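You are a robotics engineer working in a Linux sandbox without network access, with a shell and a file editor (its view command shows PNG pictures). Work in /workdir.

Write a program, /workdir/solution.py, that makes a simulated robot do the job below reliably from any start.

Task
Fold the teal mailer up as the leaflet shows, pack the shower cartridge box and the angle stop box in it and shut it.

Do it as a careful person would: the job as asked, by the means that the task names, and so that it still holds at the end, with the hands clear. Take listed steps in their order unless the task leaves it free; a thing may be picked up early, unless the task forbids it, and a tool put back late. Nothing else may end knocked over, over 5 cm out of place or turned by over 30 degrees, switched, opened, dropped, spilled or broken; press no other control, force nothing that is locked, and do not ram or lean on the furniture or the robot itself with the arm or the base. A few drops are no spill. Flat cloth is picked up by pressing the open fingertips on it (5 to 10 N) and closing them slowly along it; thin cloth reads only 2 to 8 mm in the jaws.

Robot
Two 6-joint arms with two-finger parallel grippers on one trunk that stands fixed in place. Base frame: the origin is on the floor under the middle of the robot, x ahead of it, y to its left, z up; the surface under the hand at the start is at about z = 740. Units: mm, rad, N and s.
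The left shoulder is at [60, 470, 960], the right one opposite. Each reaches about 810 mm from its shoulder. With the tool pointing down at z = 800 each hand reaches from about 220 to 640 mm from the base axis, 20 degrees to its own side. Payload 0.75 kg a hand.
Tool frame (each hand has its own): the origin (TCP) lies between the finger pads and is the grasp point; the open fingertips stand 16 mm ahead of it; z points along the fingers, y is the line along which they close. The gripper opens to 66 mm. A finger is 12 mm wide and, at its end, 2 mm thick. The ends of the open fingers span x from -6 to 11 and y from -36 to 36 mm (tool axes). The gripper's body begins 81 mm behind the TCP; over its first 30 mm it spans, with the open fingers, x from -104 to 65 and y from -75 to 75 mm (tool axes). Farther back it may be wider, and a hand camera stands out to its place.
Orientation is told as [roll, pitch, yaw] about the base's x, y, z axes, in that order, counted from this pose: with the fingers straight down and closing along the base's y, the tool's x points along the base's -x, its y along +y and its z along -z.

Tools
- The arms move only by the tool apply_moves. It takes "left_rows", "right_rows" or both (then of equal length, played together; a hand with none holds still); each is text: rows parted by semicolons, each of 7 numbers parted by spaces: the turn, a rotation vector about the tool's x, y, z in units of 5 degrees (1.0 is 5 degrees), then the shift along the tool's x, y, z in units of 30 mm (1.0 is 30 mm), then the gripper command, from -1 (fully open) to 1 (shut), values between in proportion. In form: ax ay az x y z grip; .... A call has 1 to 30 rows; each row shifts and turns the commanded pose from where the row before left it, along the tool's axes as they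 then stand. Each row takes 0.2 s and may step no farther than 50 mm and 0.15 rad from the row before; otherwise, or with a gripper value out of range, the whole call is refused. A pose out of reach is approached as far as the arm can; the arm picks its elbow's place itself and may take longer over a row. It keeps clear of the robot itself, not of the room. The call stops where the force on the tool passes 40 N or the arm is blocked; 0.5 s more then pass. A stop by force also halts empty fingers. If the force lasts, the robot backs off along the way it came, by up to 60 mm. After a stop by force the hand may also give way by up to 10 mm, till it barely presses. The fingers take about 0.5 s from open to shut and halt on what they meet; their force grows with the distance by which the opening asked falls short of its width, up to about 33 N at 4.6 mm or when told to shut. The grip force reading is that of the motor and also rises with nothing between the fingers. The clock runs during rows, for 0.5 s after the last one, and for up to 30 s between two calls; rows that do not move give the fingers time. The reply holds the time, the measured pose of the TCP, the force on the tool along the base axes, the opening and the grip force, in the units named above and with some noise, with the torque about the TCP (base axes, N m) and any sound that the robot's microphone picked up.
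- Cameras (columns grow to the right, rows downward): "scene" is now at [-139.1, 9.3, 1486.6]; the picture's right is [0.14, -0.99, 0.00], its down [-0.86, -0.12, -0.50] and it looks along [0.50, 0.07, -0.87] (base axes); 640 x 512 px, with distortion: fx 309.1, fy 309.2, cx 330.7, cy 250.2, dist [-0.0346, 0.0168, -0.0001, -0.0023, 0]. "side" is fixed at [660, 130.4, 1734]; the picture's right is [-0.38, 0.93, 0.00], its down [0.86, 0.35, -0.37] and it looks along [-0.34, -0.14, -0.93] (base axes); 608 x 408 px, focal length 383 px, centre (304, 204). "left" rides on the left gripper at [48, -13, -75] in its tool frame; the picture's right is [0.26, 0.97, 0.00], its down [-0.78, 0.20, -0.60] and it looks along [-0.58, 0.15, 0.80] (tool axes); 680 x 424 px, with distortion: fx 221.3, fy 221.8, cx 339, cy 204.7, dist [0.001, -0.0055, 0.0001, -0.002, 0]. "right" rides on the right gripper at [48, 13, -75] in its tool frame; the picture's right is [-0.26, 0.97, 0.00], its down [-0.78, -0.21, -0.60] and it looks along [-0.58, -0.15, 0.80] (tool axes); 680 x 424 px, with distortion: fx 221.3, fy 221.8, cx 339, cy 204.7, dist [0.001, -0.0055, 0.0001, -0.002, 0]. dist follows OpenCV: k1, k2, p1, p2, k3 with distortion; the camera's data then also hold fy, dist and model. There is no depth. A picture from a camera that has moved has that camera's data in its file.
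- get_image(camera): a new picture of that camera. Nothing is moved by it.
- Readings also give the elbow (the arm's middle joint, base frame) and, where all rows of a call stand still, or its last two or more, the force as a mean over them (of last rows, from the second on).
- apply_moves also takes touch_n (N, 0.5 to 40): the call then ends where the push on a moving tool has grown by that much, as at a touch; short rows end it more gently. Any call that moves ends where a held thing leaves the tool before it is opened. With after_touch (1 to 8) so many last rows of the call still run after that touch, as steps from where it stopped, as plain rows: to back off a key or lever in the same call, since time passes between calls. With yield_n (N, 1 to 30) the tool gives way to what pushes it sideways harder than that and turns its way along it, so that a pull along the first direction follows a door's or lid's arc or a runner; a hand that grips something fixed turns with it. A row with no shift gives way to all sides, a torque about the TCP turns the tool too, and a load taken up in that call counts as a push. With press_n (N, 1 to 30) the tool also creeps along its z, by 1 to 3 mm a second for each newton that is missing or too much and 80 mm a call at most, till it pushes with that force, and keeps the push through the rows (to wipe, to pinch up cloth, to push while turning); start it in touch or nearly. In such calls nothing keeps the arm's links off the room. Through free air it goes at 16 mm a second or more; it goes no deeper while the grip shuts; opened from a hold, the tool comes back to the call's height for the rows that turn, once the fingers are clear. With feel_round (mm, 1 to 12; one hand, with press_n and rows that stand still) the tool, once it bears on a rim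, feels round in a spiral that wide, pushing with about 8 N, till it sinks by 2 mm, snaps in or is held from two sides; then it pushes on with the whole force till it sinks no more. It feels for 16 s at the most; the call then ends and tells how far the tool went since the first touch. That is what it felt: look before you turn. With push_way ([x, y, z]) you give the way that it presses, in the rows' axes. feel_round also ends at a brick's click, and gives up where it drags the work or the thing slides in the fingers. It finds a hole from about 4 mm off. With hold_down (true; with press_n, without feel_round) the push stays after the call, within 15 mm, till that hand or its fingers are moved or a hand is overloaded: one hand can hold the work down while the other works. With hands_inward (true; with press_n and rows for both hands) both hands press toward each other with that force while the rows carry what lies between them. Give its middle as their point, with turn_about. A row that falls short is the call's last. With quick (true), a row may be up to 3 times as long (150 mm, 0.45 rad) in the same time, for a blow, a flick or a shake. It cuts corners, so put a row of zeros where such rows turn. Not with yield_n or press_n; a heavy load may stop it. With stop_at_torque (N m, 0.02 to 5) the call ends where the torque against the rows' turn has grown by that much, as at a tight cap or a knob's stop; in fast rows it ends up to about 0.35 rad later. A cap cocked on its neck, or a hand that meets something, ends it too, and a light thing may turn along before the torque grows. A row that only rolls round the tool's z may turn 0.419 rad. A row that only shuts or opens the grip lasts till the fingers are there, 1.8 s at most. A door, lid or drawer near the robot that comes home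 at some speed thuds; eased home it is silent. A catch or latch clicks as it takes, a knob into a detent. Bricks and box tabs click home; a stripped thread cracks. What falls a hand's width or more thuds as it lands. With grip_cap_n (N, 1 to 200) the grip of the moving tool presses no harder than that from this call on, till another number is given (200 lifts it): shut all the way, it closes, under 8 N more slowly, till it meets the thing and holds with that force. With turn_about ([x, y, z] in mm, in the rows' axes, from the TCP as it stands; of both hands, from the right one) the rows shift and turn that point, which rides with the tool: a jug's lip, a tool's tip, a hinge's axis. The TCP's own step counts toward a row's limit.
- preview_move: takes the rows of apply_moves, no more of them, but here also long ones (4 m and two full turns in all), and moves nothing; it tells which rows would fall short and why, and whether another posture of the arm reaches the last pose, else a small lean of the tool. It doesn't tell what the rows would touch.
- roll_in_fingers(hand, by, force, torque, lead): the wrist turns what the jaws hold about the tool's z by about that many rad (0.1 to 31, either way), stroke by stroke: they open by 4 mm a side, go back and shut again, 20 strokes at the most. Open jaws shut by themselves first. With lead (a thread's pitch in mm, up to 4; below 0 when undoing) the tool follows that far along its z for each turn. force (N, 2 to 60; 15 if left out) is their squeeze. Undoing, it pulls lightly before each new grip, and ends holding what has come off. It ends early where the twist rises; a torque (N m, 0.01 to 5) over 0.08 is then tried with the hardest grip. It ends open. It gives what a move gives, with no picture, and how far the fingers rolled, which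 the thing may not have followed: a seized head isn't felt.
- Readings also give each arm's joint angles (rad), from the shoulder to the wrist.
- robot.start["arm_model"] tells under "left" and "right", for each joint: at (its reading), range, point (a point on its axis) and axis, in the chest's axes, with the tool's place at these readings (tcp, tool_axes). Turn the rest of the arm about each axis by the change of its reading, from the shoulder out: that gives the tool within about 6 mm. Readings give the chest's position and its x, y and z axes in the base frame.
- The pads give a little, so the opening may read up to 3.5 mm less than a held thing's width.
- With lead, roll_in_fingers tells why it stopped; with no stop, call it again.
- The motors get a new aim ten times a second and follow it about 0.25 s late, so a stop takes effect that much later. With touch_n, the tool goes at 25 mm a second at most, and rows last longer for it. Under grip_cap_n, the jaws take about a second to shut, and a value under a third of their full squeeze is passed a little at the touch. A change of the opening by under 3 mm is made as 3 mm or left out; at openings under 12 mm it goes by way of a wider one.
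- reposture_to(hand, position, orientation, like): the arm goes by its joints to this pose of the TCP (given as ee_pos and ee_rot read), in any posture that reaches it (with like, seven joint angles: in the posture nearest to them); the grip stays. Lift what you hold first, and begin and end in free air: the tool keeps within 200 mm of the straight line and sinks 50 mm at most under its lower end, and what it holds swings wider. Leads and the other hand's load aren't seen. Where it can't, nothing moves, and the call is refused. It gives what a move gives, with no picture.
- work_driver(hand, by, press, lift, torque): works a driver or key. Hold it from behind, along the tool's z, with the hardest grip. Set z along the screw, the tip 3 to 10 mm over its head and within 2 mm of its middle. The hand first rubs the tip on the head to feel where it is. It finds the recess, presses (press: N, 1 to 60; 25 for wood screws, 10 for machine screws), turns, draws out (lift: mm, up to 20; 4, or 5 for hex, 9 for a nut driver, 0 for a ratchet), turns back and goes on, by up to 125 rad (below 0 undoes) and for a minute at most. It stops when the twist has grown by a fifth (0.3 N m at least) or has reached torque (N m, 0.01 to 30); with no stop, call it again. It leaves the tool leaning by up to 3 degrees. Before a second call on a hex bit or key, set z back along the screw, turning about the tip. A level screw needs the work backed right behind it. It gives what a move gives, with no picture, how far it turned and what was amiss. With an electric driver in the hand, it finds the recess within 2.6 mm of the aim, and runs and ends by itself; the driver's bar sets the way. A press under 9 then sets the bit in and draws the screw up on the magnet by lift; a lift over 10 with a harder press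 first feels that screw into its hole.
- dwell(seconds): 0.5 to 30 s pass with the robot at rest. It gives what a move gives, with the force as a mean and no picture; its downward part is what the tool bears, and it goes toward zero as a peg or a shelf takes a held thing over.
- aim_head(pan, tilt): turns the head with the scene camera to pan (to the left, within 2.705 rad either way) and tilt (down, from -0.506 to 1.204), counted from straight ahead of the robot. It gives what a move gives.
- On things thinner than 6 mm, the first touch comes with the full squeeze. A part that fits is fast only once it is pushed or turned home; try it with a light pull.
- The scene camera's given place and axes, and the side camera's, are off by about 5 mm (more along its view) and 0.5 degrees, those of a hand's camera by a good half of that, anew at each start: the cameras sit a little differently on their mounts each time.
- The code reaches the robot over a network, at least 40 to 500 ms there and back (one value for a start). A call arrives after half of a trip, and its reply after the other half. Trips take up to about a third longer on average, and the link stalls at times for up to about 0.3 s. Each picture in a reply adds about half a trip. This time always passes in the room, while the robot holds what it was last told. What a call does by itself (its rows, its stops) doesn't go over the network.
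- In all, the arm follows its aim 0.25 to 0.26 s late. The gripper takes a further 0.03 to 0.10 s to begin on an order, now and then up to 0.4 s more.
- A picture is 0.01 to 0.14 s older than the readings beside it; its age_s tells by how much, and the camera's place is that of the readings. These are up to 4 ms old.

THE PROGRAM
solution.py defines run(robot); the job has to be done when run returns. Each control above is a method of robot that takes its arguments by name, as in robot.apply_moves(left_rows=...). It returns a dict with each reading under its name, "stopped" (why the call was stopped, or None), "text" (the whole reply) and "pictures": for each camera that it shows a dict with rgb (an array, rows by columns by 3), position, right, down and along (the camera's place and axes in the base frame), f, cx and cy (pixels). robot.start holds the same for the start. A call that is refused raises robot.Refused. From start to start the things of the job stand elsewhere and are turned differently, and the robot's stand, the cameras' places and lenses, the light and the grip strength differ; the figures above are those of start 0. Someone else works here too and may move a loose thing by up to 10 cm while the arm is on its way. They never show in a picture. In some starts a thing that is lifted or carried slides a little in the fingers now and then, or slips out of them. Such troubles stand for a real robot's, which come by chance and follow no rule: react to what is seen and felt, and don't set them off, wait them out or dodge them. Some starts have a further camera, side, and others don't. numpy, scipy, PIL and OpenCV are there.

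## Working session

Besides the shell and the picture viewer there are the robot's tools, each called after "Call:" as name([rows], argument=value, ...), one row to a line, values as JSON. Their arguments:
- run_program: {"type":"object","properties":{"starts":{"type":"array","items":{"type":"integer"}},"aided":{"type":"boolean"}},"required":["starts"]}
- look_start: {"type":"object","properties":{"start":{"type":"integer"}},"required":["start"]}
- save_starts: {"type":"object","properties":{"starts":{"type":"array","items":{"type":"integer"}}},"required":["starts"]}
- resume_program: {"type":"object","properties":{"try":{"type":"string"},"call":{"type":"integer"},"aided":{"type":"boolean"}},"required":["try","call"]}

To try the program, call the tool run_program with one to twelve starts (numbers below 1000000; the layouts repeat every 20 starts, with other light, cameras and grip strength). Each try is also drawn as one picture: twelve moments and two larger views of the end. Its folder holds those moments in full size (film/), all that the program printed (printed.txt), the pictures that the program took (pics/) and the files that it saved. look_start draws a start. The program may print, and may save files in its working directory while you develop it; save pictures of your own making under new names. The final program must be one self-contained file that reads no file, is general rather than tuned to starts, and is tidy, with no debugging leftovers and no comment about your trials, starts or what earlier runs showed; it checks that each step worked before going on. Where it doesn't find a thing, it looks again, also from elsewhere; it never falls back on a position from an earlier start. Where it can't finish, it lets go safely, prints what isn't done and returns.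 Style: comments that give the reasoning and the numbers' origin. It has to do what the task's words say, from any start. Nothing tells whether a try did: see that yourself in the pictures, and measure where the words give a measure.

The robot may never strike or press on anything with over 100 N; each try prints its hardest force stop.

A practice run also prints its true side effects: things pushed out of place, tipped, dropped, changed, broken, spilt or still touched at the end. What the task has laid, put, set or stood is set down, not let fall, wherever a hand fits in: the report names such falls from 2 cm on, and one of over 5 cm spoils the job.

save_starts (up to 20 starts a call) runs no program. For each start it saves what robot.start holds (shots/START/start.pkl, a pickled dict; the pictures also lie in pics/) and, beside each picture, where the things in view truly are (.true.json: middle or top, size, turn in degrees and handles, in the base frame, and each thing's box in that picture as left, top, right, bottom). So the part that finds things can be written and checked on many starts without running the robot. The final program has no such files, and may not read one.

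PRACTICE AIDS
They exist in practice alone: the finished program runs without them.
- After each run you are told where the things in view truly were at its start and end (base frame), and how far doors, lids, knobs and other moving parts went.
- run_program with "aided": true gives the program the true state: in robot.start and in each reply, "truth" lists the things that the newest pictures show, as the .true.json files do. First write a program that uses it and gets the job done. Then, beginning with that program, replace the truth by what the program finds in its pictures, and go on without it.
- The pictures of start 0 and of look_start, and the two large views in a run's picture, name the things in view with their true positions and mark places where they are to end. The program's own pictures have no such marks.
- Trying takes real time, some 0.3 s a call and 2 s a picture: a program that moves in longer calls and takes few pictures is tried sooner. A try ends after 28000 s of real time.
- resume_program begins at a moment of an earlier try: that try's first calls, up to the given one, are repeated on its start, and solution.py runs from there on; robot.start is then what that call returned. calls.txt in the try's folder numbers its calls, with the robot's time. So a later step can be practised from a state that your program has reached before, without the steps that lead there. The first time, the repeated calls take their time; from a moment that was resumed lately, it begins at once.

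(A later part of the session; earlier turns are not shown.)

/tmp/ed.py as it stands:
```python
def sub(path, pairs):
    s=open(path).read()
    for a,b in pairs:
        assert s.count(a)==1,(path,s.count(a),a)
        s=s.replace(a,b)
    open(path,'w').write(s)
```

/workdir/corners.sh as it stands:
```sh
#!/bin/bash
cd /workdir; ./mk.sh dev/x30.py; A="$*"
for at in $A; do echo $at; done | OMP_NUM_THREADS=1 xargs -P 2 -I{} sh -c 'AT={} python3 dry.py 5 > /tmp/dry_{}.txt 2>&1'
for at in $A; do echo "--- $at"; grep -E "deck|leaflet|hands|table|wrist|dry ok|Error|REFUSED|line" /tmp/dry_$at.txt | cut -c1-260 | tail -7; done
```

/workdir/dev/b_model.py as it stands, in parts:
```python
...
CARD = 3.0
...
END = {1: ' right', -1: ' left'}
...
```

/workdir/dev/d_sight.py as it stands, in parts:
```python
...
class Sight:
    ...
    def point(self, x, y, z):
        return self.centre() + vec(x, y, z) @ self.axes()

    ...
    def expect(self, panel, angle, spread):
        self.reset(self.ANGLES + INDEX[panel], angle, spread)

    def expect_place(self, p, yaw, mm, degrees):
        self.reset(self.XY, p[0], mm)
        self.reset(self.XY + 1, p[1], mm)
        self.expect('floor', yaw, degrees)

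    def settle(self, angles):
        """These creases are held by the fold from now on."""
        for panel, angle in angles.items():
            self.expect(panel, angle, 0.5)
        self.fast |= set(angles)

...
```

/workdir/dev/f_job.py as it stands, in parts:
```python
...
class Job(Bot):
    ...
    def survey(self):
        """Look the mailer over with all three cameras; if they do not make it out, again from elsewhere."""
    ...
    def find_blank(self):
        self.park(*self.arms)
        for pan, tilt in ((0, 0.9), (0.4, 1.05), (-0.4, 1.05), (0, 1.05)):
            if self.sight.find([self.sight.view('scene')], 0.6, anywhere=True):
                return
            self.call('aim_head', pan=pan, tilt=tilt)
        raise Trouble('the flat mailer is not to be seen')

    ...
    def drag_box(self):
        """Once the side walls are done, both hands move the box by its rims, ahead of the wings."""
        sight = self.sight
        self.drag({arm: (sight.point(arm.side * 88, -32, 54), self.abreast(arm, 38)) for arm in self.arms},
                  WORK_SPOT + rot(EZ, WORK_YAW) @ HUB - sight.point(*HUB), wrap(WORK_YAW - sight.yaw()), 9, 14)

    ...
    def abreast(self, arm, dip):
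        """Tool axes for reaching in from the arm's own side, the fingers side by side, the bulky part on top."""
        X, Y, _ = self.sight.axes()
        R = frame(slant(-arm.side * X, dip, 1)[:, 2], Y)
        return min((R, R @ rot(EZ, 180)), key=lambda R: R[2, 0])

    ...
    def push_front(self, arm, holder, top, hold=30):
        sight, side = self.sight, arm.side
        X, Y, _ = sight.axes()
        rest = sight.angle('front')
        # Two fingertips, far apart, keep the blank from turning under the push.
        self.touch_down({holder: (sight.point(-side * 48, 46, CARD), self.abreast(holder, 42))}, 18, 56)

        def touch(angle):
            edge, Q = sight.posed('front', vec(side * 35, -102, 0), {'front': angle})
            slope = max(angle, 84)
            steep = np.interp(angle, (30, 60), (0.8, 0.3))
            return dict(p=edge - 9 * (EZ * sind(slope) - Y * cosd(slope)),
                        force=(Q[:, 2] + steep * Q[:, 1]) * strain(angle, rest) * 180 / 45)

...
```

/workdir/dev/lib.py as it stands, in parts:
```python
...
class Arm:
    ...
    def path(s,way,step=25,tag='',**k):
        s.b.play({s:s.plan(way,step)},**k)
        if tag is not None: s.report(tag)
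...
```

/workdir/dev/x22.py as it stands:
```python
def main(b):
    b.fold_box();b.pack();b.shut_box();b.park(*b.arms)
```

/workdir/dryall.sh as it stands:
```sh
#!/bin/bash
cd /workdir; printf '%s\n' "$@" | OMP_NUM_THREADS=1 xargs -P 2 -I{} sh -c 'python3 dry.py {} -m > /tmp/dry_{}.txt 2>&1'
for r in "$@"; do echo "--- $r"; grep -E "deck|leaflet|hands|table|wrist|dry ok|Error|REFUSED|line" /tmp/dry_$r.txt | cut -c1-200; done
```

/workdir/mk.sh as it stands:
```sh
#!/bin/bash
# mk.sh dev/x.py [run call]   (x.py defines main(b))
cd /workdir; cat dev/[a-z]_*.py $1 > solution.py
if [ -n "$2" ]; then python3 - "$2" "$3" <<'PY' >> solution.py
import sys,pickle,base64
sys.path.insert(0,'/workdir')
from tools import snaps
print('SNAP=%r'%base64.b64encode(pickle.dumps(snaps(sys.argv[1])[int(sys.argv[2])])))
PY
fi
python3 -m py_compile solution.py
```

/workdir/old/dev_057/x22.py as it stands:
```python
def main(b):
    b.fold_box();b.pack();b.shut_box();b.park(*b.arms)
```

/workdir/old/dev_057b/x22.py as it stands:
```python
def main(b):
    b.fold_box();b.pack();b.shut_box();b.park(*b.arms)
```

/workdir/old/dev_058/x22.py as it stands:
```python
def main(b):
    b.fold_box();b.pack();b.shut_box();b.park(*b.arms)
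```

```bash
cd /workdir && ./mk.sh dev/x22.py && time ./dryall.sh 5 3 && cut -c1-220 /tmp/dry_5.txt; cat dev/x30.py
```

```text
--- 5
   ** CLOSE 125 ['push_front:1232', 'sweep:1120'] {'hands': 4}
   ** CLOSE 127 ['push_front:1237', 'sweep:1120'] {'hands': 9}
dry ok ['END 497 M=(402 -22 741 y-88 t0)']
--- 3
   ** CLOSE 145 ['push_front:1232', 'sweep:1120'] {'hands': 4}
   ** CLOSE 147 ['push_front:1237', 'sweep:1120'] {'hands': 8}
dry ok ['END 520 M=(358 -99 741 y19 t0)']
   ** CLOSE 125 ['push_front:1232', 'sweep:1120'] {'hands': 4}
   ** CLOSE 127 ['push_front:1237', 'sweep:1120'] {'hands': 9}
   ** CLOSE 142 ['<lambda>:1782', 'start_back:1171'] {'left finger in flight back': 11}
   ** CLOSE 143 ['<lambda>:1782', 'start_back:1172'] {'right finger in flight front': 10}
   ** CLOSE 214 ['pinch_side:1739', 'pinch:1099'] {'right front ear right': 7}
   ** CLOSE 215 ['pinch_side:1739', 'pinch:1109'] {'right front ear right': 8}
   ** CLOSE 261 ['roll:1764', 'roll_side:1374'] {'right inner right': 9}
   ** CLOSE 262 ['roll_side:1376', 'lift_off:1004'] {'right inner right': 9, 'right finger in flight outer right': 5, 'right finger in flight rim right': 6, 'right finger in flight inner right': 6}
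   ** CLOSE 275 ['pinch_side:1739', 'pinch:1099'] {'left front ear left': 8}
   ** CLOSE 276 ['pinch_side:1739', 'pinch:1109'] {'left front ear left': 9}
   ** CLOSE 286 ['pin:1052', 'touch_down:1001'] {'right outer right': 11, 'right rim right': 9, 'right inner right': 11}
   ** CLOSE 290 ['raise_side:1314', 'sweep:1120'] {'right rim right': 10}
   ** CLOSE 291 ['raise_side:1314', 'sweep:1120'] {'right rim right': 10}
   ** CLOSE 292 ['raise_side:1314', 'sweep:1120'] {'right rim right': 10}
   ** CLOSE 294 ['raise_side:1317', 'sweep:1120'] {'right rim right': 10}
   ** CLOSE 296 ['stand:1757', 'unpin:1248'] {'right finger in flight rim right': 11, 'right finger in flight inner right': 10}
   ** CLOSE 303 ['pin:1052', 'touch_down:1001'] {'right outer right': 11, 'right rim right': 9, 'right inner right': 11}
   ** CLOSE 306 ['roll_side:1347', 'sweep:1120'] {'right rim right': 10}
   ** CLOSE 307 ['roll_side:1347', 'sweep:1120'] {'right outer right': 11, 'right rim right': 10}
   ** CLOSE 308 ['roll_side:1355', 'unpin:1248'] {'right finger in flight rim right': 11, 'right finger in flight inner right': 10}
   ** CLOSE 321 ['roll:1762', 'roll_side:1374'] {'left inner left': 9}
   ** CLOSE 322 ['roll_side:1376', 'lift_off:1004'] {'left inner left': 9, 'left finger in flight outer left': 5, 'left finger in flight rim left': 6, 'left finger in flight inner left': 6}
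   ** CLOSE 350 ['set_down:1500', 'carry:1469'] {'left finger in flight front': 8}
   ** CLOSE 352 ['put_in:1536', 'set_down:1507'] {'left finger in flight front': 7}
   ** CLOSE 376 ['put_in:1536', 'set_down:1507'] {'right finger in flight inner right': 11}
   ** CLOSE 392 ['fold_wing:1599', 'twist:1587'] {'right tuck': -5}
   ** CLOSE 394 ['fold_wing:1599', 'twist:1590'] {'right tuck': -5}
   ** CLOSE 410 ['fold_wing:1599', 'twist:1587'] {'left tuck': -5}
   ** CLOSE 412 ['fold_wing:1599', 'twist:1590'] {'left tuck': -5}
   ** CLOSE 446 ['crease_lid:1807', 'push_lid:1623'] {'left tuck': 5}
   ** CLOSE 447 ['crease_lid:1807', 'push_lid:1623'] {'left tuck': 6}
   ** CLOSE 448 ['crease_lid:1807', 'push_lid:1623'] {'left tuck': -12}
   ** CLOSE 450 ['crease_lid:1807', 'push_lid:1628'] {'left tuck': -10}
   ** CLOSE 451 ['crease_lid:1807', 'push_lid:1629'] {'left finger in flight tuck': 5}
   ** CLOSE 468 ['<lambda>:1821', 'steer_tuck:1657'] {'left tuck': 6}
   ** CLOSE 469 ['<lambda>:1821', 'steer_tuck:1663'] {'left tuck': 8}
   ** CLOSE 473 ['<lambda>:1821', 'steer_tuck:1663'] {'left lid': 10, 'left tuck': 11}
   ** CLOSE 474 ['<lambda>:1821', 'steer_tuck:1663'] {'left lid': 6, 'left tuck': 7}
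   ** CLOSE 476 ['steer_tuck:1666', 'lift_off:1004'] {'left finger in flight lid': 2}
dry ok ['END 497 M=(402 -22 741 y-88 t0)']
import os
ON=[]
def _survey(b):
    x,y,w=map(float,os.environ['AT'].split(','))
    Job.survey(b)
    if b.placed(0): ON.append(1)
    if len(ON)>0: b.sight.expect_place((x,y),-90+w,1,1)
DevBot.survey=_survey
def main(b):
    b.find_blank();b.sight.expect_place((355,0),-90,1,1)
    b.placed0=1
    Job.find_blank=lambda s:None
    _p=Job.placed;Job.placed=lambda s,k:_p(s,1)
    b.fold_box();b.pack();b.shut_box();b.park(*b.arms)
real	0m27.677s
user	0m50.718s
sys	0m0.403s
```

```bash
cd /workdir && python3 - <<'EOF'
import sys; sys.path.insert(0,'/tmp')
from ed import sub
sub('/workdir/dev/f_job.py', [("sight.point(-side * 48, 46, CARD), self.abreast(holder, 42))}","sight.point(-side * 55, 49, CARD), self.abreast(holder, 40))}")])
EOF
./corners.sh 350,-12,-5 367,13,5 350,13,5 367,-13,-5 ; cat > dev/x32.py <<'EOF'
import os
def main(b):
    b.find_blank()
    x,y,w=map(float,os.environ['AT'].split(','))
    s=b.sight;s.expect_place((x,y),-90+w,1,1)
    s.settle({n+e:89.5 for n in('outer','rim','inner','front ear','back ear') for e in END.values()});s.settle({'front':89.5,'back':89.5})
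    for e in END.values(): s.expect('wing'+e,91,1)
    s.expect('lid',48,1);s.expect('tuck',50,1)
    b.survey();b.drag_box();b.survey()
EOF
./mk.sh dev/x32.py; for at in 375,-7,-11 381,-31,-16 340,20,15 385,25,20 345,-20,-20; do echo "-- $at"; AT=$at python3 dry.py 5 2>&1 | cut -c1-230; done
```

```text
--- 350,-12,-5
dry ok ["TROUBLE placing the blank did not work ['fold_box:1779', 'repeat:1709']", 'END 188 M=(402 -22 741 y-88 t0)']
--- 367,13,5
dry ok ['lifting the back wall: the right hand cannot reach [391. -37. 851.]', 'lifting the back wall: the right hand cannot reach [391. -37. 851.]', 'lifting the back wall: the right hand cannot reach [391. -37. 851.]', "TROUBLE lifting the back wall did not 
--- 350,13,5
dry ok ["TROUBLE placing the blank did not work ['fold_box:1779', 'repeat:1709']", 'END 188 M=(402 -22 741 y-88 t0)']
--- 367,-13,-5
dry ok ['END 493 M=(402 -22 741 y-88 t0)']
-- 375,-7,-11
dry ok ['END 15 M=(402 -22 741 y-88 t0)']
-- 381,-31,-16
   ** CLOSE 11 ['drag:1020', 'unpin:1248'] {'right finger in flight wing right': 7}
dry ok ['END 15 M=(402 -22 741 y-88 t0)']
-- 340,20,15
   ** CLOSE 12 ['drag:1020', 'unpin:1248'] {'left finger in flight lid': 7, 'left finger in flight wing left': 5}
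dry ok ['END 16 M=(402 -22 741 y-88 t0)']
-- 385,25,20
   ** CLOSE 12 ['drag:1020', 'unpin:1248'] {'left finger in flight wing left': 10}
dry ok ['END 17 M=(402 -22 741 y-88 t0)']
-- 345,-20,-20
   ** CLOSE 12 ['drag:1020', 'unpin:1248'] {'right finger in flight lid': 8, 'right finger in flight wing right': 7}
dry ok ['END 16 M=(402 -22 741 y-88 t0)']
```

```bash
cd /workdir && ./mk.sh dev/x22.py && python3 dry.py 7 2>&1 | grep -E "deck|leaflet|hands|table|wrist|dry ok|Error|REFUSED|line" | cut -c1-200
```

```text
dry ok ['END 539 M=(490 40 741 y88 t0)']
```

Call:
run_program(starts=[200,201,206,218,302,303,307,308,310,311,314,316], aided=true)

```text
start 200: the program ran to its end; ended at 1610 s after 562 calls; force stops 0; side effects: none; picture: runs/059_start200/film.png
truly, at the start (base frame, mm): teal mailer middle [404.0, -1.0, 741.0], turned -122.0 degrees; shower cartridge box middle [502.0, 275.0, 757.0], turned 131.0 degrees; teal mailer inside top [408.0, -3.0, 743.0], turned -122.0 degrees; angle stop box middle [326.0, -323.0, 756.0], turned 99.0 degrees; teal mailer left front ear middle [401.0, 135.0, 741.0], turned to -0.0 degrees (shut 90.0, open 0.0); teal mailer left outer wall middle [468.0, 100.0, 741.0], turned to -0.0 degrees (shut 90.0, open 0.0); teal mailer left wall top middle [484.0, 124.0, 741.0], turned to -0.0 degrees (shut 90.0, open 0.0); teal mailer front wall middle [339.0, 41.0, 741.0], turned to 0.0 degrees (shut 90.0, open 0.0); teal mailer left inner wall middle [499.0, 148.0, 741.0], turned to 0.0 degrees (shut 90.0, open 0.0); teal mailer left back ear middle [528.0, 53.0, 741.0], turned to 0.0 degrees (shut 90.0, open 0.0); teal mailer right inner wall middle [310.0, -149.0, 741.0], turned to 0.0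 degrees (shut 90.0, open 0.0); teal mailer right wall top middle [325.0, -125.0, 741.0], turned to -0.0 degrees (shut 90.0, open 0.0); teal mailer right outer wall middle [340.0, -101.0, 741.0], turned to -0.0 degrees (shut 90.0, open 0.0); teal mailer back wall middle [469.0, -42.0, 741.0], turned to -0.0 degrees (shut 90.0, open 0.0); teal mailer right back ear middle [408.0, -136.0, 741.0], turned to 0.0 degrees (shut 90.0, open 0.0); teal mailer right front ear middle [280.0, -55.0, 741.0], turned to -0.0 degrees (shut 90.0, open 0.0)
truly, at the end (base frame, mm): teal mailer middle [354.0, 6.0, 742.0], turned -96.0 degrees; shower cartridge box middle [360.0, 38.0, 760.0], turned 82.0 degrees; teal mailer inside top [358.0, 6.0, 743.0], turned -96.0 degrees; angle stop box middle [350.0, -36.0, 759.0], turned 172.0 degrees; turned post middle [430.0, -635.0, 805.0], turned -90.0 degrees; ball finial middle [310.0, -640.0, 762.0], turned -90.0 degrees; turned post middle [390.0, -705.0, 805.0], turned -90.0 degrees; teal mailer left wall top middle [364.0, 96.0, 792.0], turned to 94.8 degrees (shut 90.0, open 0.0); teal mailer right wall top middle [344.0, -83.0, 792.0], turned to 95.0 degrees (shut 90.0, open 0.0); teal mailer left front ear middle [334.0, 99.0, 766.0], turned to 89.4 degrees (shut 90.0, open 0.0); teal mailer left outer wall middle [364.0, 99.0, 767.0], turned to 89.5 degrees (shut 90.0, open 0.0); teal mailer right outer wall middle [344.0, -87.0, 767.0], turned to 89.5 degrees (shut 90.0, open 0.0); teal mailer left inner wall middle [363.0, 92.0, 767.0], turned to 84.4 degrees (shut 90.0, open 0.0); teal mailer left lid wing middle [363.0, 87.0, 772.0], turned to 90.9 degrees (shut 90.0, open 0.0); teal mailer right back ear middle [373.0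, -87.0, 765.0], turned to 89.4 degrees (shut 90.0, open 0.0); teal mailer left back ear middle [392.0, 93.0, 765.0], turned to 89.4 degrees (shut 90.0, open 0.0)
truly, parts that move: teal mailer left front ear turns from 90 (shut) to 0 (open) degrees: -0 at the start, -2.4 to 148.7 on the way, 89.4 at the end; teal mailer left outer wall turns from 90 (shut) to 0 (open) degrees: -0 at the start, -0.1 to 90.5 on the way, 89.5 at the end; teal mailer left wall top turns from 90 (shut) to 0 (open) degrees: -0 at the start, -0 to 98 on the way, 94.8 at the end; teal mailer front wall turns from 90 (shut) to 0 (open) degrees: 0 at the start, 0 to 135.6 on the way, 89.3 at the end; teal mailer left inner wall turns from 90 (shut) to 0 (open) degrees: 0 at the start, 0 to 108.7 on the way, 84.4 at the end; teal mailer left back ear turns from 90 (shut) to 0 (open) degrees: 0 at the start, -1.7 to 142.4 on the way, 89.4 at the end; teal mailer right inner wall turns from 90 (shut) to 0 (open) degrees: 0 at the start, 0 to 109.5 on the way, 84.2 at the end; teal mailer right wall top turns from 90 (shut) to 0 (open) degrees: -0 at the start, -0 to 98.6 on the way, 95 at the end
#523 shutting the lid: ir=85 rr=94 back=91 lid=48 (353 7 741 y-96 t0)
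#561 shutting the lid: front=89 ir=84 rr=95 lid=91 tuck=88 (354 6 742 y-96 t0)
END 562 fel=89 ol=90 rl=95 front=89 il=84 bel=89 ir=84 rr=95 or=90 back=91 ber=89 fer=89 wr=91 lid=91 wl=91 tuck=88 M=(354 6 742 y-96 t0)

start 201: the program ran to its end; ended at 1856 s after 665 calls; force stops 0; side effects: none; picture: runs/059_start201/film.png
truly, at the start (base frame, mm): teal mailer middle [416.0, -28.0, 741.0], turned -24.0 degrees; shower cartridge box middle [460.0, 250.0, 757.0], turned -22.0 degrees; teal mailer inside top [417.0, -24.0, 743.0], turned -24.0 degrees; angle stop box middle [311.0, -308.0, 756.0], turned 32.0 degrees; teal mailer left back ear middle [343.0, 86.0, 741.0], turned to 0.0 degrees (shut 90.0, open 0.0); teal mailer left lid wing middle [385.0, 153.0, 741.0], turned to 0.0 degrees (shut 90.0, open 0.0); teal mailer left wall top middle [280.0, 31.0, 741.0], turned to -0.0 degrees (shut 90.0, open 0.0); teal mailer left outer wall middle [307.0, 20.0, 741.0], turned to -0.0 degrees (shut 90.0, open 0.0); teal mailer right front ear middle [488.0, -142.0, 741.0], turned to -0.0 degrees (shut 90.0, open 0.0); teal mailer left inner wall middle [254.0, 42.0, 741.0], turned to -0.0 degrees (shut 90.0, open 0.0); teal mailer back wall middle [447.0, 43.0, 741.0], turned to -0.0 degrees (shut 90.0, open 0.0); teal mailer front wall middle [385.0, -98.0, 741.0], turned to 0.0 degrees (shut 90.0, open 0.0); teal mailer lid middle [477.0, 112.0, 741.0], turned to -0.0 degrees (shut 90.0, open 0.0); teal mailer tuck flap middle [506.0, 177.0, 741.0], turned to -0.0 degrees (shut 90.0, open 0.0); teal mailer left front ear middle [283.0, -52.0, 741.0], turned to -0.0 degrees (shut 90.0, open 0.0); teal mailer right outer wall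 middle [525.0, -76.0, 741.0], turned to -0.0 degrees (shut 90.0, open 0.0)
truly, at the end (base frame, mm): teal mailer middle [353.0, -4.0, 742.0], turned -89.0 degrees; shower cartridge box middle [357.0, 28.0, 760.0], turned -90.0 degrees; teal mailer inside top [357.0, -4.0, 743.0], turned -89.0 degrees; angle stop box middle [356.0, -48.0, 759.0], turned -178.0 degrees; turned post middle [430.0, -685.0, 805.0], turned -90.0 degrees; ball finial middle [310.0, -690.0, 762.0], turned -90.0 degrees; teal mailer right wall top middle [354.0, -94.0, 792.0], turned to 95.0 degrees (shut 90.0, open 0.0); teal mailer right outer wall middle [354.0, -97.0, 767.0], turned to 89.5 degrees (shut 90.0, open 0.0); teal mailer left wall top middle [351.0, 86.0, 792.0], turned to 94.6 degrees (shut 90.0, open 0.0); teal mailer right front ear middle [325.0, -95.0, 766.0], turned to 89.4 degrees (shut 90.0, open 0.0); teal mailer right inner wall middle [354.0, -90.0, 767.0], turned to 84.2 degrees (shut 90.0, open 0.0); teal mailer right lid wing middle [354.0, -86.0, 774.0], turned to 91.2 degrees (shut 90.0, open 0.0); teal mailer right back ear middle [383.0, -93.0, 765.0], turned to 89.4 degrees (shut 90.0, open 0.0); teal mailer left outer wall middle [351.0, 90.0, 767.0], turned to 89.5 degrees (shut 90.0, open 0.0); teal mailer left front ear middle [321.0, 86.0, 766.0], turned to 89.4 degrees (shut 90.0, open 0.0); teal mailer left back ear middle [380.0, 87.0, 765.0], turned to 89.4 degrees (shut 90.0, open 0.0)
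truly, parts that move: teal mailer left back ear turns from 90 (shut) to 0 (open) degrees: 0 at the start, -0.7 to 140.5 on the way, 89.4 at the end; teal mailer left lid wing turns from 90 (shut) to 0 (open) degrees: 0 at the start, 0 to 152.6 on the way, 91.4 at the end; teal mailer left wall top turns from 90 (shut) to 0 (open) degrees: -0 at the start, -0 to 98.5 on the way, 94.6 at the end; teal mailer left outer wall turns from 90 (shut) to 0 (open) degrees: -0 at the start, -0.1 to 90.5 on the way, 89.5 at the end; teal mailer right front ear turns from 90 (shut) to 0 (open) degrees: -0 at the start, -0 to 145.9 on the way, 89.4 at the end; teal mailer left inner wall turns from 90 (shut) to 0 (open) degrees: -0 at the start, -0 to 110.5 on the way, 84.5 at the end; teal mailer back wall turns from 90 (shut) to 0 (open) degrees: -0 at the start, -0 to 91.5 on the way, 91.3 at the end; teal mailer front wall turns from 90 (shut) to 0 (open) degrees: 0 at the start, 0 to 133.6 on the way, 89.1 at the end
#628 putting the mailer back: wl=91 il=84 (352 -4 741 y-89 t0)
#664 shutting the lid: front=89 lid=89 tuck=90 (353 -4 742 y-89 t0)
END 665 bel=89 wl=91 rl=95 ol=90 fer=89 il=84 back=91 front=89 lid=89 tuck=90 fel=89 or=90 wr=91 ber=89 rr=95 ir=84 M=(353 -4 742 y-89 t0)

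start 206: the program ran to its end; ended at 1860 s after 630 calls; force stops 0; side effects: none; picture: runs/059_start206/film.png
truly, at the start (base frame, mm): teal mailer middle [391.0, -81.0, 741.0], turned -11.0 degrees; shower cartridge box middle [489.0, 262.0, 757.0], turned -20.0 degrees; teal mailer inside top [392.0, -77.0, 743.0], turned -11.0 degrees; angle stop box middle [365.0, -397.0, 756.0], turned -121.0 degrees; teal mailer left lid wing middle [322.0, 89.0, 741.0], turned to 0.0 degrees (shut 90.0, open 0.0); teal mailer left back ear middle [295.0, 15.0, 741.0], turned to 0.0 degrees (shut 90.0, open 0.0); teal mailer lid middle [420.0, 69.0, 741.0], turned to -0.0 degrees (shut 90.0, open 0.0); teal mailer back wall middle [406.0, -5.0, 741.0], turned to -0.0 degrees (shut 90.0, open 0.0); teal mailer tuck flap middle [434.0, 139.0, 741.0], turned to -0.0 degrees (shut 90.0, open 0.0); teal mailer left outer wall middle [274.0, -58.0, 741.0], turned to -0.0 degrees (shut 90.0, open 0.0); teal mailer left wall top middle [246.0, -53.0, 741.0], turned to -0.0 degrees (shut 90.0, open 0.0); teal mailer left inner wall middle [219.0, -48.0, 741.0], turned to -0.0 degrees (shut 90.0, open 0.0); teal mailer right lid wing middle [519.0, 51.0, 741.0], turned to 0.0 degrees (shut 90.0, open 0.0); teal mailer right back ear middle [516.0, -27.0, 741.0], turned to 0.0 degrees (shut 90.0, open 0.0); teal mailer left front ear middle [267.0, -134.0, 741.0], turned to -0.0 degrees (shut 90.0, open 0.0); teal mailer front wall middle [377.0, -156.0, 741.0], turned to 0.0 degrees (shut 90.0, open 0.0)
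truly, at the end (base frame, mm): teal mailer middle [360.0, 2.0, 742.0], turned -89.0 degrees; shower cartridge box middle [363.0, 36.0, 760.0], turned -90.0 degrees; teal mailer inside top [364.0, 2.0, 743.0], turned -89.0 degrees; angle stop box middle [361.0, -41.0, 759.0], turned -179.0 degrees; turned post middle [430.0, -685.0, 805.0], turned -90.0 degrees; ball finial middle [310.0, -690.0, 762.0], turned -90.0 degrees; teal mailer left wall top middle [359.0, 92.0, 792.0], turned to 93.9 degrees (shut 90.0, open 0.0); teal mailer right wall top middle [361.0, -88.0, 792.0], turned to 95.0 degrees (shut 90.0, open 0.0); teal mailer right outer wall middle [361.0, -92.0, 767.0], turned to 89.5 degrees (shut 90.0, open 0.0); teal mailer left outer wall middle [359.0, 95.0, 767.0], turned to 89.5 degrees (shut 90.0, open 0.0); teal mailer right front ear middle [331.0, -89.0, 766.0], turned to 89.4 degrees (shut 90.0, open 0.0); teal mailer left front ear middle [329.0, 92.0, 766.0], turned to 89.4 degrees (shut 90.0, open 0.0); teal mailer right inner wall middle [361.0, -85.0, 767.0], turned to 84.2 degrees (shut 90.0, open 0.0); teal mailer right lid wing middle [360.0, -80.0, 774.0], turned to 91.0 degrees (shut 90.0, open 0.0); teal mailer left inner wall middle [359.0, 88.0, 767.0], turned to 85.3 degrees (shut 90.0, open 0.0); teal mailer left lid wing middle [358.0, 83.0, 774.0], turned to 91.5 degrees (shut 90.0, open 0.0)
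truly, parts that move: teal mailer left lid wing turns from 90 (shut) to 0 (open) degrees: 0 at the start, 0 to 152.7 on the way, 91.5 at the end; teal mailer left back ear turns from 90 (shut) to 0 (open) degrees: 0 at the start, -5.5 to 141.3 on the way, 89.4 at the end; teal mailer lid turns from 90 (shut) to 0 (open) degrees: -0 at the start, -6.2 to 88.3 on the way, 88.3 at the end; teal mailer back wall turns from 90 (shut) to 0 (open) degrees: -0 at the start, -0 to 91.5 on the way, 91.4 at the end; teal mailer tuck flap turns from 90 (shut) to 0 (open) degrees: -0 at the start, -19.3 to 116.8 on the way, 91.2 at the end; teal mailer left outer wall turns from 90 (shut) to 0 (open) degrees: -0 at the start, -0.1 to 90.5 on the way, 89.5 at the end; teal mailer left wall top turns from 90 (shut) to 0 (open) degrees: -0 at the start, -0 to 98.5 on the way, 93.9 at the end; teal mailer left inner wall turns from 90 (shut) to 0 (open) degrees: -0 at the start, -0 to 108.3 on the way, 85.3 at the end
#586 putting the mailer back: wl=92 rl=94 il=85 ir=84 (359 2 741 y-89 t0)
#629 shutting the lid: lid=88 tuck=91 front=89 (360 2 742 y-89 t0)
END 630 wl=92 bel=89 lid=88 back=91 tuck=91 ol=90 rl=94 il=85 wr=91 ber=89 fel=89 front=89 fer=89 or=90 rr=95 ir=84 M=(360 2 742 y-89 t0)

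start 218: the program ran to its end; ended at 1796 s after 645 calls; force stops 0; side effects: none; picture: runs/059_start218/film.png
truly, at the start (base frame, mm): teal mailer middle [443.0, 106.0, 741.0], turned 144.0 degrees; shower cartridge box middle [368.0, 300.0, 757.0], turned -139.0 degrees; teal mailer inside top [440.0, 102.0, 743.0], turned 144.0 degrees; angle stop box middle [496.0, -334.0, 756.0], turned 35.0 degrees; teal mailer tuck flap middle [310.0, -75.0, 741.0], turned to -0.0 degrees (shut 90.0, open 0.0); teal mailer lid middle [353.0, -17.0, 741.0], turned to -0.0 degrees (shut 90.0, open 0.0); teal mailer left lid wing middle [433.0, -77.0, 741.0], turned to 0.0 degrees (shut 90.0, open 0.0); teal mailer back wall middle [397.0, 43.0, 741.0], turned to -0.0 degrees (shut 90.0, open 0.0); teal mailer right lid wing middle [271.0, 41.0, 741.0], turned to 0.0 degrees (shut 90.0, open 0.0); teal mailer right front ear middle [397.0, 233.0, 741.0], turned to -0.0 degrees (shut 90.0, open 0.0); teal mailer left back ear middle [488.0, -22.0, 741.0], turned to 0.0 degrees (shut 90.0, open 0.0); teal mailer right outer wall middle [347.0, 176.0, 741.0], turned to -0.0 degrees (shut 90.0, open 0.0); teal mailer right wall top middle [323.0, 193.0, 741.0], turned to -0.0 degrees (shut 90.0, open 0.0); teal mailer right inner wall middle [301.0, 210.0, 741.0], turned to 0.0 degrees (shut 90.0, open 0.0); teal mailer right back ear middle [308.0, 111.0, 741.0], turned to 0.0 degrees (shut 90.0, open 0.0); teal mailer front wall middle [488.0, 168.0, 741.0], turned to 0.0 degrees (shut 90.0, open 0.0)
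truly, at the end (base frame, mm): teal mailer middle [357.0, -3.0, 741.0], turned -100.0 degrees; shower cartridge box middle [367.0, 27.0, 760.0], turned 79.0 degrees; teal mailer inside top [361.0, -4.0, 743.0], turned -100.0 degrees; angle stop box middle [349.0, -46.0, 759.0], turned 171.0 degrees; turned post middle [430.0, -635.0, 805.0], turned -90.0 degrees; ball finial middle [310.0, -640.0, 762.0], turned -90.0 degrees; turned post middle [390.0, -705.0, 805.0], turned -90.0 degrees; teal mailer right wall top middle [342.0, -92.0, 792.0], turned to 94.9 degrees (shut 90.0, open 0.0); teal mailer left wall top middle [372.0, 85.0, 792.0], turned to 94.8 degrees (shut 90.0, open 0.0); teal mailer right outer wall middle [342.0, -96.0, 767.0], turned to 89.5 degrees (shut 90.0, open 0.0); teal mailer left front ear middle [343.0, 90.0, 766.0], turned to 89.4 degrees (shut 90.0, open 0.0); teal mailer right back ear middle [371.0, -97.0, 765.0], turned to 89.4 degrees (shut 90.0, open 0.0); teal mailer left outer wall middle [373.0, 89.0, 767.0], turned to 89.5 degrees (shut 90.0, open 0.0); teal mailer right inner wall middle [343.0, -89.0, 767.0], turned to 84.3 degrees (shut 90.0, open 0.0); teal mailer right lid wing middle [343.0, -84.0, 774.0], turned to 91.3 degrees (shut 90.0, open 0.0); teal mailer right front ear middle [313.0, -87.0, 766.0], turned to 89.4 degrees (shut 90.0, open 0.0)
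truly, parts that move: teal mailer tuck flap turns from 90 (shut) to 0 (open) degrees: -0 at the start, -19 to 111 on the way, 90.7 at the end; teal mailer lid turns from 90 (shut) to 0 (open) degrees: -0 at the start, -6.1 to 88.8 on the way, 88.8 at the end; teal mailer left lid wing turns from 90 (shut) to 0 (open) degrees: 0 at the start, -1.6 to 153.4 on the way, 90.5 at the end; teal mailer back wall turns from 90 (shut) to 0 (open) degrees: -0 at the start, -0 to 91.8 on the way, 91.2 at the end; teal mailer right lid wing turns from 90 (shut) to 0 (open) degrees: 0 at the start, -0.1 to 152.6 on the way, 91.3 at the end; teal mailer right front ear turns from 90 (shut) to 0 (open) degrees: -0 at the start, -4.3 to 146.8 on the way, 89.4 at the end; teal mailer left back ear turns from 90 (shut) to 0 (open) degrees: 0 at the start, -1.6 to 142.3 on the way, 89.4 at the end; teal mailer right outer wall turns from 90 (shut) to 0 (open) degrees: -0 at the start, -0.1 to 95.6 on the way, 89.5 at the end
#602 shutting the lid: lid=47 wl=90 back=91 rr=94 ir=85 (350 1 741 y-96 t0)
#644 shutting the lid: tuck=91 lid=89 rr=95 ir=84 front=89 (357 -3 741 y-100 t0)
END 645 tuck=91 lid=89 wl=90 back=91 wr=91 fer=89 bel=89 or=90 rr=95 ir=84 ber=89 front=89 ol=90 fel=89 rl=95 il=84 M=(357 -3 741 y-100 t0)

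start 302: the program ran to its end; ended at 2228 s after 922 calls; force stops 0; side effects: none; picture: runs/059_start302/film.png
truly, at the start (base frame, mm): teal mailer middle [402.0, 60.0, 741.0], turned -75.0 degrees; shower cartridge box middle [311.0, 343.0, 757.0], turned -133.0 degrees; teal mailer inside top [406.0, 61.0, 743.0], turned -75.0 degrees; angle stop box middle [256.0, -370.0, 756.0], turned 118.0 degrees; teal mailer left front ear middle [301.0, 150.0, 741.0], turned to -0.0 degrees (shut 90.0, open 0.0); teal mailer right front ear middle [357.0, -67.0, 741.0], turned to -0.0 degrees (shut 90.0, open 0.0); teal mailer left outer wall middle [372.0, 175.0, 741.0], turned to -0.0 degrees (shut 90.0, open 0.0); teal mailer left wall top middle [365.0, 203.0, 741.0], turned to -0.0 degrees (shut 90.0, open 0.0); teal mailer left inner wall middle [358.0, 231.0, 741.0], turned to 0.0 degrees (shut 90.0, open 0.0); teal mailer front wall middle [328.0, 41.0, 741.0], turned to 0.0 degrees (shut 90.0, open 0.0); teal mailer left back ear middle [447.0, 188.0, 741.0], turned to 0.0 degrees (shut 90.0, open 0.0); teal mailer right outer wall middle [432.0, -55.0, 741.0], turned to -0.0 degrees (shut 90.0, open 0.0); teal mailer right wall top middle [439.0, -83.0, 741.0], turned to -0.0 degrees (shut 90.0, open 0.0); teal mailer right inner wall middle [446.0, -110.0, 741.0], turned to 0.0 degrees (shut 90.0, open 0.0); teal mailer back wall middle [477.0, 80.0, 741.0], turned to -0.0 degrees (shut 90.0, open 0.0); teal mailer left lid wing middle [525.0, 196.0, 741.0], turned to 0.0 degrees (shut 90.0, open 0.0)
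truly, at the end (base frame, mm): teal mailer middle [362.0, -7.0, 741.0], turned -94.0 degrees; shower cartridge box middle [367.0, 24.0, 760.0], turned 84.0 degrees; teal mailer inside top [366.0, -8.0, 743.0], turned -94.0 degrees; angle stop box middle [362.0, -39.0, 759.0], turned -4.0 degrees; turned post middle [380.0, -585.0, 805.0], turned -90.0 degrees; ball finial middle [260.0, -590.0, 762.0], turned -90.0 degrees; turned post middle [340.0, -655.0, 805.0], turned -90.0 degrees; teal mailer right wall top middle [355.0, -97.0, 792.0], turned to 94.9 degrees (shut 90.0, open 0.0); teal mailer left wall top middle [369.0, 83.0, 792.0], turned to 94.8 degrees (shut 90.0, open 0.0); teal mailer right outer wall middle [355.0, -101.0, 767.0], turned to 89.5 degrees (shut 90.0, open 0.0); teal mailer right front ear middle [326.0, -95.0, 766.0], turned to 89.4 degrees (shut 90.0, open 0.0); teal mailer right inner wall middle [355.0, -94.0, 767.0], turned to 84.3 degrees (shut 90.0, open 0.0); teal mailer right lid wing middle [356.0, -89.0, 772.0], turned to 90.9 degrees (shut 90.0, open 0.0); teal mailer left front ear middle [339.0, 85.0, 766.0], turned to 89.4 degrees (shut 90.0, open 0.0); teal mailer left outer wall middle [369.0, 86.0, 767.0], turned to 89.5 degrees (shut 90.0, open 0.0); teal mailer left inner wall middle [368.0, 79.0, 767.0], turned to 84.3 degrees (shut 90.0, open 0.0)
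truly, parts that move: teal mailer left front ear turns from 90 (shut) to 0 (open) degrees: -0 at the start, -0.7 to 148.1 on the way, 89.4 at the end; teal mailer right front ear turns from 90 (shut) to 0 (open) degrees: -0 at the start, -0.7 to 147.9 on the way, 89.4 at the end; teal mailer left outer wall turns from 90 (shut) to 0 (open) degrees: -0 at the start, -0.1 to 90.5 on the way, 89.5 at the end; teal mailer left wall top turns from 90 (shut) to 0 (open) degrees: -0 at the start, -0 to 98.5 on the way, 94.8 at the end; teal mailer left inner wall turns from 90 (shut) to 0 (open) degrees: 0 at the start, 0 to 110.2 on the way, 84.3 at the end; teal mailer front wall turns from 90 (shut) to 0 (open) degrees: 0 at the start, 0 to 134.5 on the way, 89.3 at the end; teal mailer left back ear turns from 90 (shut) to 0 (open) degrees: 0 at the start, -0.6 to 144.7 on the way, 89.4 at the end; teal mailer right outer wall turns from 90 (shut) to 0 (open) degrees: -0 at the start, -0.1 to 96.5 on the way, 89.5 at the end
#905 shutting the lid: front=89 lid=92 tuck=88 (362 -7 742 y-94 t0)
#921 shutting the lid:  (362 -7 741 y-94 t0)
END 922 fel=89 fer=89 ol=90 rl=95 il=84 front=89 bel=89 or=90 rr=95 ir=84 back=91 wl=91 lid=92 ber=89 tuck=88 wr=91 M=(362 -7 741 y-94 t0)

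start 303: the program ran to its end; ended at 2027 s after 771 calls; force stops 0; side effects: none; picture: runs/059_start303/film.png
truly, at the start (base frame, mm): teal mailer middle [358.0, -99.0, 741.0], turned 19.0 degrees; shower cartridge box middle [346.0, 382.0, 757.0], turned 163.0 degrees; teal mailer inside top [357.0, -95.0, 743.0], turned 19.0 degrees; angle stop box middle [437.0, -299.0, 756.0], turned 116.0 degrees; teal mailer tuck flap middle [283.0, 112.0, 741.0], turned to -0.0 degrees (shut 90.0, open 0.0); teal mailer right lid wing middle [401.0, 79.0, 741.0], turned to 0.0 degrees (shut 90.0, open 0.0); teal mailer lid middle [307.0, 45.0, 741.0], turned to -0.0 degrees (shut 90.0, open 0.0); teal mailer left front ear middle [278.0, -208.0, 741.0], turned to -0.0 degrees (shut 90.0, open 0.0); teal mailer front wall middle [384.0, -171.0, 741.0], turned to 0.0 degrees (shut 90.0, open 0.0); teal mailer left outer wall middle [246.0, -139.0, 741.0], turned to -0.0 degrees (shut 90.0, open 0.0); teal mailer back wall middle [332.0, -26.0, 741.0], turned to -0.0 degrees (shut 90.0, open 0.0); teal mailer left wall top middle [219.0, -148.0, 741.0], turned to -0.0 degrees (shut 90.0, open 0.0); teal mailer right back ear middle [438.0, 10.0, 741.0], turned to 0.0 degrees (shut 90.0, open 0.0); teal mailer left inner wall middle [192.0, -158.0, 741.0], turned to 0.0 degrees (shut 90.0, open 0.0); teal mailer left back ear middle [227.0, -65.0, 741.0], turned to 0.0 degrees (shut 90.0, open 0.0); teal mailer left lid wing middle [212.0, 12.0, 741.0], turned to 0.0 degrees (shut 90.0, open 0.0)
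truly, at the end (base frame, mm): teal mailer middle [365.0, 4.0, 741.0], turned -90.0 degrees; shower cartridge box middle [369.0, 36.0, 760.0], turned 90.0 degrees; teal mailer inside top [369.0, 4.0, 743.0], turned -90.0 degrees; turned post middle [330.0, -635.0, 805.0], turned -90.0 degrees; ball finial middle [210.0, -640.0, 762.0], turned -90.0 degrees; turned post middle [290.0, -705.0, 805.0], turned -90.0 degrees; teal mailer left wall top middle [364.0, 94.0, 792.0], turned to 94.8 degrees (shut 90.0, open 0.0); teal mailer right wall top middle [366.0, -87.0, 792.0], turned to 94.3 degrees (shut 90.0, open 0.0); teal mailer left outer wall middle [364.0, 97.0, 767.0], turned to 89.5 degrees (shut 90.0, open 0.0); teal mailer right outer wall middle [366.0, -90.0, 767.0], turned to 89.5 degrees (shut 90.0, open 0.0); teal mailer left front ear middle [335.0, 93.0, 766.0], turned to 89.4 degrees (shut 90.0, open 0.0); teal mailer right front ear middle [336.0, -87.0, 766.0], turned to 89.4 degrees (shut 90.0, open 0.0); teal mailer left inner wall middle [364.0, 90.0, 767.0], turned to 84.4 degrees (shut 90.0, open 0.0); teal mailer right inner wall middle [366.0, -83.0, 767.0], turned to 84.9 degrees (shut 90.0, open 0.0); teal mailer left back ear middle [393.0, 94.0, 765.0], turned to 89.4 degrees (shut 90.0, open 0.0); teal mailer left lid wing middle [365.0, 85.0, 772.0], turned to 91.2 degrees (shut 90.0, open 0.0)
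truly, parts that move: teal mailer tuck flap turns from 90 (shut) to 0 (open) degrees: -0 at the start, -17.4 to 102.3 on the way, 88 at the end; teal mailer right lid wing turns from 90 (shut) to 0 (open) degrees: 0 at the start, -0.2 to 152.5 on the way, 91.3 at the end; teal mailer lid turns from 90 (shut) to 0 (open) degrees: -0 at the start, -6.3 to 91.5 on the way, 91.5 at the end; teal mailer left front ear turns from 90 (shut) to 0 (open) degrees: -0 at the start, -2.7 to 149.5 on the way, 89.4 at the end; teal mailer front wall turns from 90 (shut) to 0 (open) degrees: 0 at the start, 0 to 135.8 on the way, 89.3 at the end; teal mailer left outer wall turns from 90 (shut) to 0 (open) degrees: -0 at the start, -0.7 to 90.5 on the way, 89.5 at the end; teal mailer back wall turns from 90 (shut) to 0 (open) degrees: -0 at the start, -0 to 91.5 on the way, 91.1 at the end; teal mailer left wall top turns from 90 (shut) to 0 (open) degrees: -0 at the start, -0 to 98.5 on the way, 94.8 at the end
#752 shutting the lid:  (365 4 741 y-89 t0)
#770 shutting the lid:  (365 4 741 y-90 t0)
END 771 tuck=88 wr=91 lid=92 fel=89 front=89 ol=90 back=91 rl=95 ber=89 il=84 bel=89 wl=91 fer=89 or=90 rr=94 ir=85 M=(365 4 741 y-90 t0)

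start 307: the program ran to its end; ended at 1673 s after 654 calls; force stops 1, the hardest at 40 N; side effects: none; picture: runs/059_start307/film.png
truly, at the start (base frame, mm): teal mailer middle [490.0, 40.0, 741.0], turned 88.0 degrees; shower cartridge box middle [314.0, 315.0, 757.0], turned -68.0 degrees; teal mailer inside top [486.0, 40.0, 743.0], turned 88.0 degrees; angle stop box middle [548.0, -311.0, 756.0], turned -163.0 degrees; turned post middle [380.0, -685.0, 805.0], turned -90.0 degrees; turned post middle [340.0, -755.0, 805.0], turned -90.0 degrees; ball finial middle [260.0, -690.0, 762.0], turned -90.0 degrees; teal mailer right lid wing middle [340.0, 144.0, 741.0], turned to 0.0 degrees (shut 90.0, open 0.0); teal mailer right back ear middle [418.0, 154.0, 741.0], turned to 0.0 degrees (shut 90.0, open 0.0); teal mailer right wall top middle [494.0, 188.0, 741.0], turned to -0.0 degrees (shut 90.0, open 0.0); teal mailer right inner wall middle [495.0, 216.0, 741.0], turned to 0.0 degrees (shut 90.0, open 0.0); teal mailer right outer wall middle [494.0, 159.0, 741.0], turned to -0.0 degrees (shut 90.0, open 0.0); teal mailer lid middle [338.0, 44.0, 741.0], turned to -0.0 degrees (shut 90.0, open 0.0); teal mailer back wall middle [413.0, 42.0, 741.0], turned to -0.0 degrees (shut 90.0, open 0.0); teal mailer tuck flap middle [266.0, 46.0, 741.0], turned to -0.0 degrees (shut 90.0, open 0.0); teal mailer right front ear middle [569.0, 150.0, 741.0], turned to -0.0 degrees (shut 90.0, open 0.0)
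truly, at the end (base frame, mm): teal mailer middle [353.0, -10.0, 741.0], turned -91.0 degrees; shower cartridge box middle [357.0, 22.0, 760.0], turned -92.0 degrees; teal mailer inside top [357.0, -10.0, 743.0], turned -91.0 degrees; angle stop box middle [354.0, -55.0, 759.0], turned 0.0 degrees; turned post middle [380.0, -685.0, 805.0], turned -90.0 degrees; teal mailer right wall top middle [352.0, -101.0, 792.0], turned to 93.8 degrees (shut 90.0, open 0.0); ball finial middle [260.0, -690.0, 762.0], turned -90.0 degrees; teal mailer right outer wall middle [352.0, -104.0, 767.0], turned to 89.5 degrees (shut 90.0, open 0.0); teal mailer right front ear middle [322.0, -100.0, 766.0], turned to 89.4 degrees (shut 90.0, open 0.0); teal mailer left wall top middle [354.0, 80.0, 792.0], turned to 94.8 degrees (shut 90.0, open 0.0); teal mailer right inner wall middle [352.0, -97.0, 767.0], turned to 85.4 degrees (shut 90.0, open 0.0); teal mailer right back ear middle [381.0, -101.0, 765.0], turned to 89.4 degrees (shut 90.0, open 0.0); teal mailer right lid wing middle [352.0, -92.0, 772.0], turned to 90.7 degrees (shut 90.0, open 0.0); teal mailer left outer wall middle [354.0, 83.0, 767.0], turned to 89.5 degrees (shut 90.0, open 0.0); teal mailer left front ear middle [325.0, 80.0, 766.0], turned to 89.4 degrees (shut 90.0, open 0.0); teal mailer left inner wall middle [354.0, 76.0, 767.0], turned to 84.4 degrees (shut 90.0, open 0.0)
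truly, parts that move: teal mailer right lid wing turns from 90 (shut) to 0 (open) degrees: 0 at the start, -0.6 to 152.3 on the way, 90.7 at the end; teal mailer right back ear turns from 90 (shut) to 0 (open) degrees: 0 at the start, -3.4 to 147.4 on the way, 89.4 at the end; teal mailer right wall top turns from 90 (shut) to 0 (open) degrees: -0 at the start, -0 to 98.6 on the way, 93.8 at the end; teal mailer right inner wall turns from 90 (shut) to 0 (open) degrees: 0 at the start, 0 to 107.7 on the way, 85.4 at the end; teal mailer right outer wall turns from 90 (shut) to 0 (open) degrees: -0 at the start, -0.1 to 96.2 on the way, 89.5 at the end; teal mailer lid turns from 90 (shut) to 0 (open) degrees: -0 at the start, -5.6 to 91.1 on the way, 91.1 at the end; teal mailer back wall turns from 90 (shut) to 0 (open) degrees: -0 at the start, -0 to 91.5 on the way, 91.3 at the end; teal mailer tuck flap turns from 90 (shut) to 0 (open) degrees: -0 at the start, -18.2 to 116.7 on the way, 88.4 at the end
lifting the edge of the left side: stopped in row 2 (left hand): the force on the tool passed its limit at 40 N (the readings are from after the stop); the commanded pose is now the measured one
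#615 shutting the lid: lid=49 back=91 (352 -11 742 y-90 t0)
#653 shutting the lid: rr=94 ir=85 lid=91 tuck=88 front=89 (353 -10 741 y-91 t0)
END 654 wr=91 ber=89 rr=94 ir=85 or=90 lid=91 back=91 tuck=88 fer=89 il=84 rl=95 bel=89 wl=91 front=89 ol=90 fel=89 M=(353 -10 741 y-91 t0)

start 308: the program ran to its end; ended at 1427 s after 531 calls; force stops 0; side effects: none; picture: runs/059_start308/film.png
truly, at the start (base frame, mm): teal mailer middle [367.0, -35.0, 741.0], turned -109.0 degrees; shower cartridge box middle [486.0, 309.0, 757.0], turned -95.0 degrees; teal mailer inside top [370.0, -36.0, 743.0], turned -109.0 degrees; angle stop box middle [446.0, -330.0, 756.0], turned -8.0 degrees; teal mailer right outer wall middle [328.0, -147.0, 741.0], turned to -0.0 degrees (shut 90.0, open 0.0); teal mailer right wall top middle [318.0, -174.0, 741.0], turned to -0.0 degrees (shut 90.0, open 0.0); teal mailer right inner wall middle [309.0, -201.0, 741.0], turned to 0.0 degrees (shut 90.0, open 0.0); teal mailer right front ear middle [258.0, -116.0, 741.0], turned to -0.0 degrees (shut 90.0, open 0.0); teal mailer right back ear middle [401.0, -165.0, 741.0], turned to 0.0 degrees (shut 90.0, open 0.0); teal mailer left front ear middle [332.0, 96.0, 741.0], turned to -0.0 degrees (shut 90.0, open 0.0); teal mailer left inner wall middle [424.0, 132.0, 741.0], turned to 0.0 degrees (shut 90.0, open 0.0); teal mailer left wall top middle [415.0, 105.0, 741.0], turned to -0.0 degrees (shut 90.0, open 0.0); teal mailer left outer wall middle [406.0, 78.0, 741.0], turned to -0.0 degrees (shut 90.0, open 0.0); teal mailer front wall middle [294.0, -9.0, 741.0], turned to 0.0 degrees (shut 90.0, open 0.0); teal mailer back wall middle [439.0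, -60.0, 741.0], turned to -0.0 degrees (shut 90.0, open 0.0); teal mailer right lid wing middle [479.0, -180.0, 741.0], turned to 0.0 degrees (shut 90.0, open 0.0)
truly, at the end (base frame, mm): teal mailer middle [360.0, 3.0, 741.0], turned -94.0 degrees; shower cartridge box middle [365.0, 34.0, 760.0], turned -96.0 degrees; teal mailer inside top [364.0, 3.0, 743.0], turned -94.0 degrees; angle stop box middle [357.0, -41.0, 759.0], turned 175.0 degrees; turned post middle [430.0, -635.0, 805.0], turned -90.0 degrees; ball finial middle [310.0, -640.0, 762.0], turned -90.0 degrees; turned post middle [390.0, -705.0, 805.0], turned -90.0 degrees; teal mailer left wall top middle [366.0, 93.0, 792.0], turned to 94.8 degrees (shut 90.0, open 0.0); teal mailer right wall top middle [354.0, -87.0, 792.0], turned to 93.9 degrees (shut 90.0, open 0.0); teal mailer left outer wall middle [366.0, 97.0, 767.0], turned to 89.5 degrees (shut 90.0, open 0.0); teal mailer left front ear middle [337.0, 95.0, 766.0], turned to 89.4 degrees (shut 90.0, open 0.0); teal mailer left inner wall middle [366.0, 89.0, 767.0], turned to 84.4 degrees (shut 90.0, open 0.0); teal mailer left lid wing middle [365.0, 85.0, 774.0], turned to 91.0 degrees (shut 90.0, open 0.0); teal mailer right outer wall middle [354.0, -90.0, 767.0], turned to 89.5 degrees (shut 90.0, open 0.0); teal mailer left back ear middle [395.0, 91.0, 765.0], turned to 89.4 degrees (shut 90.0, open 0.0); teal mailer right back ear middle [383.0, -89.0, 765.0], turned to 89.4 degrees (shut 90.0, open 0.0)
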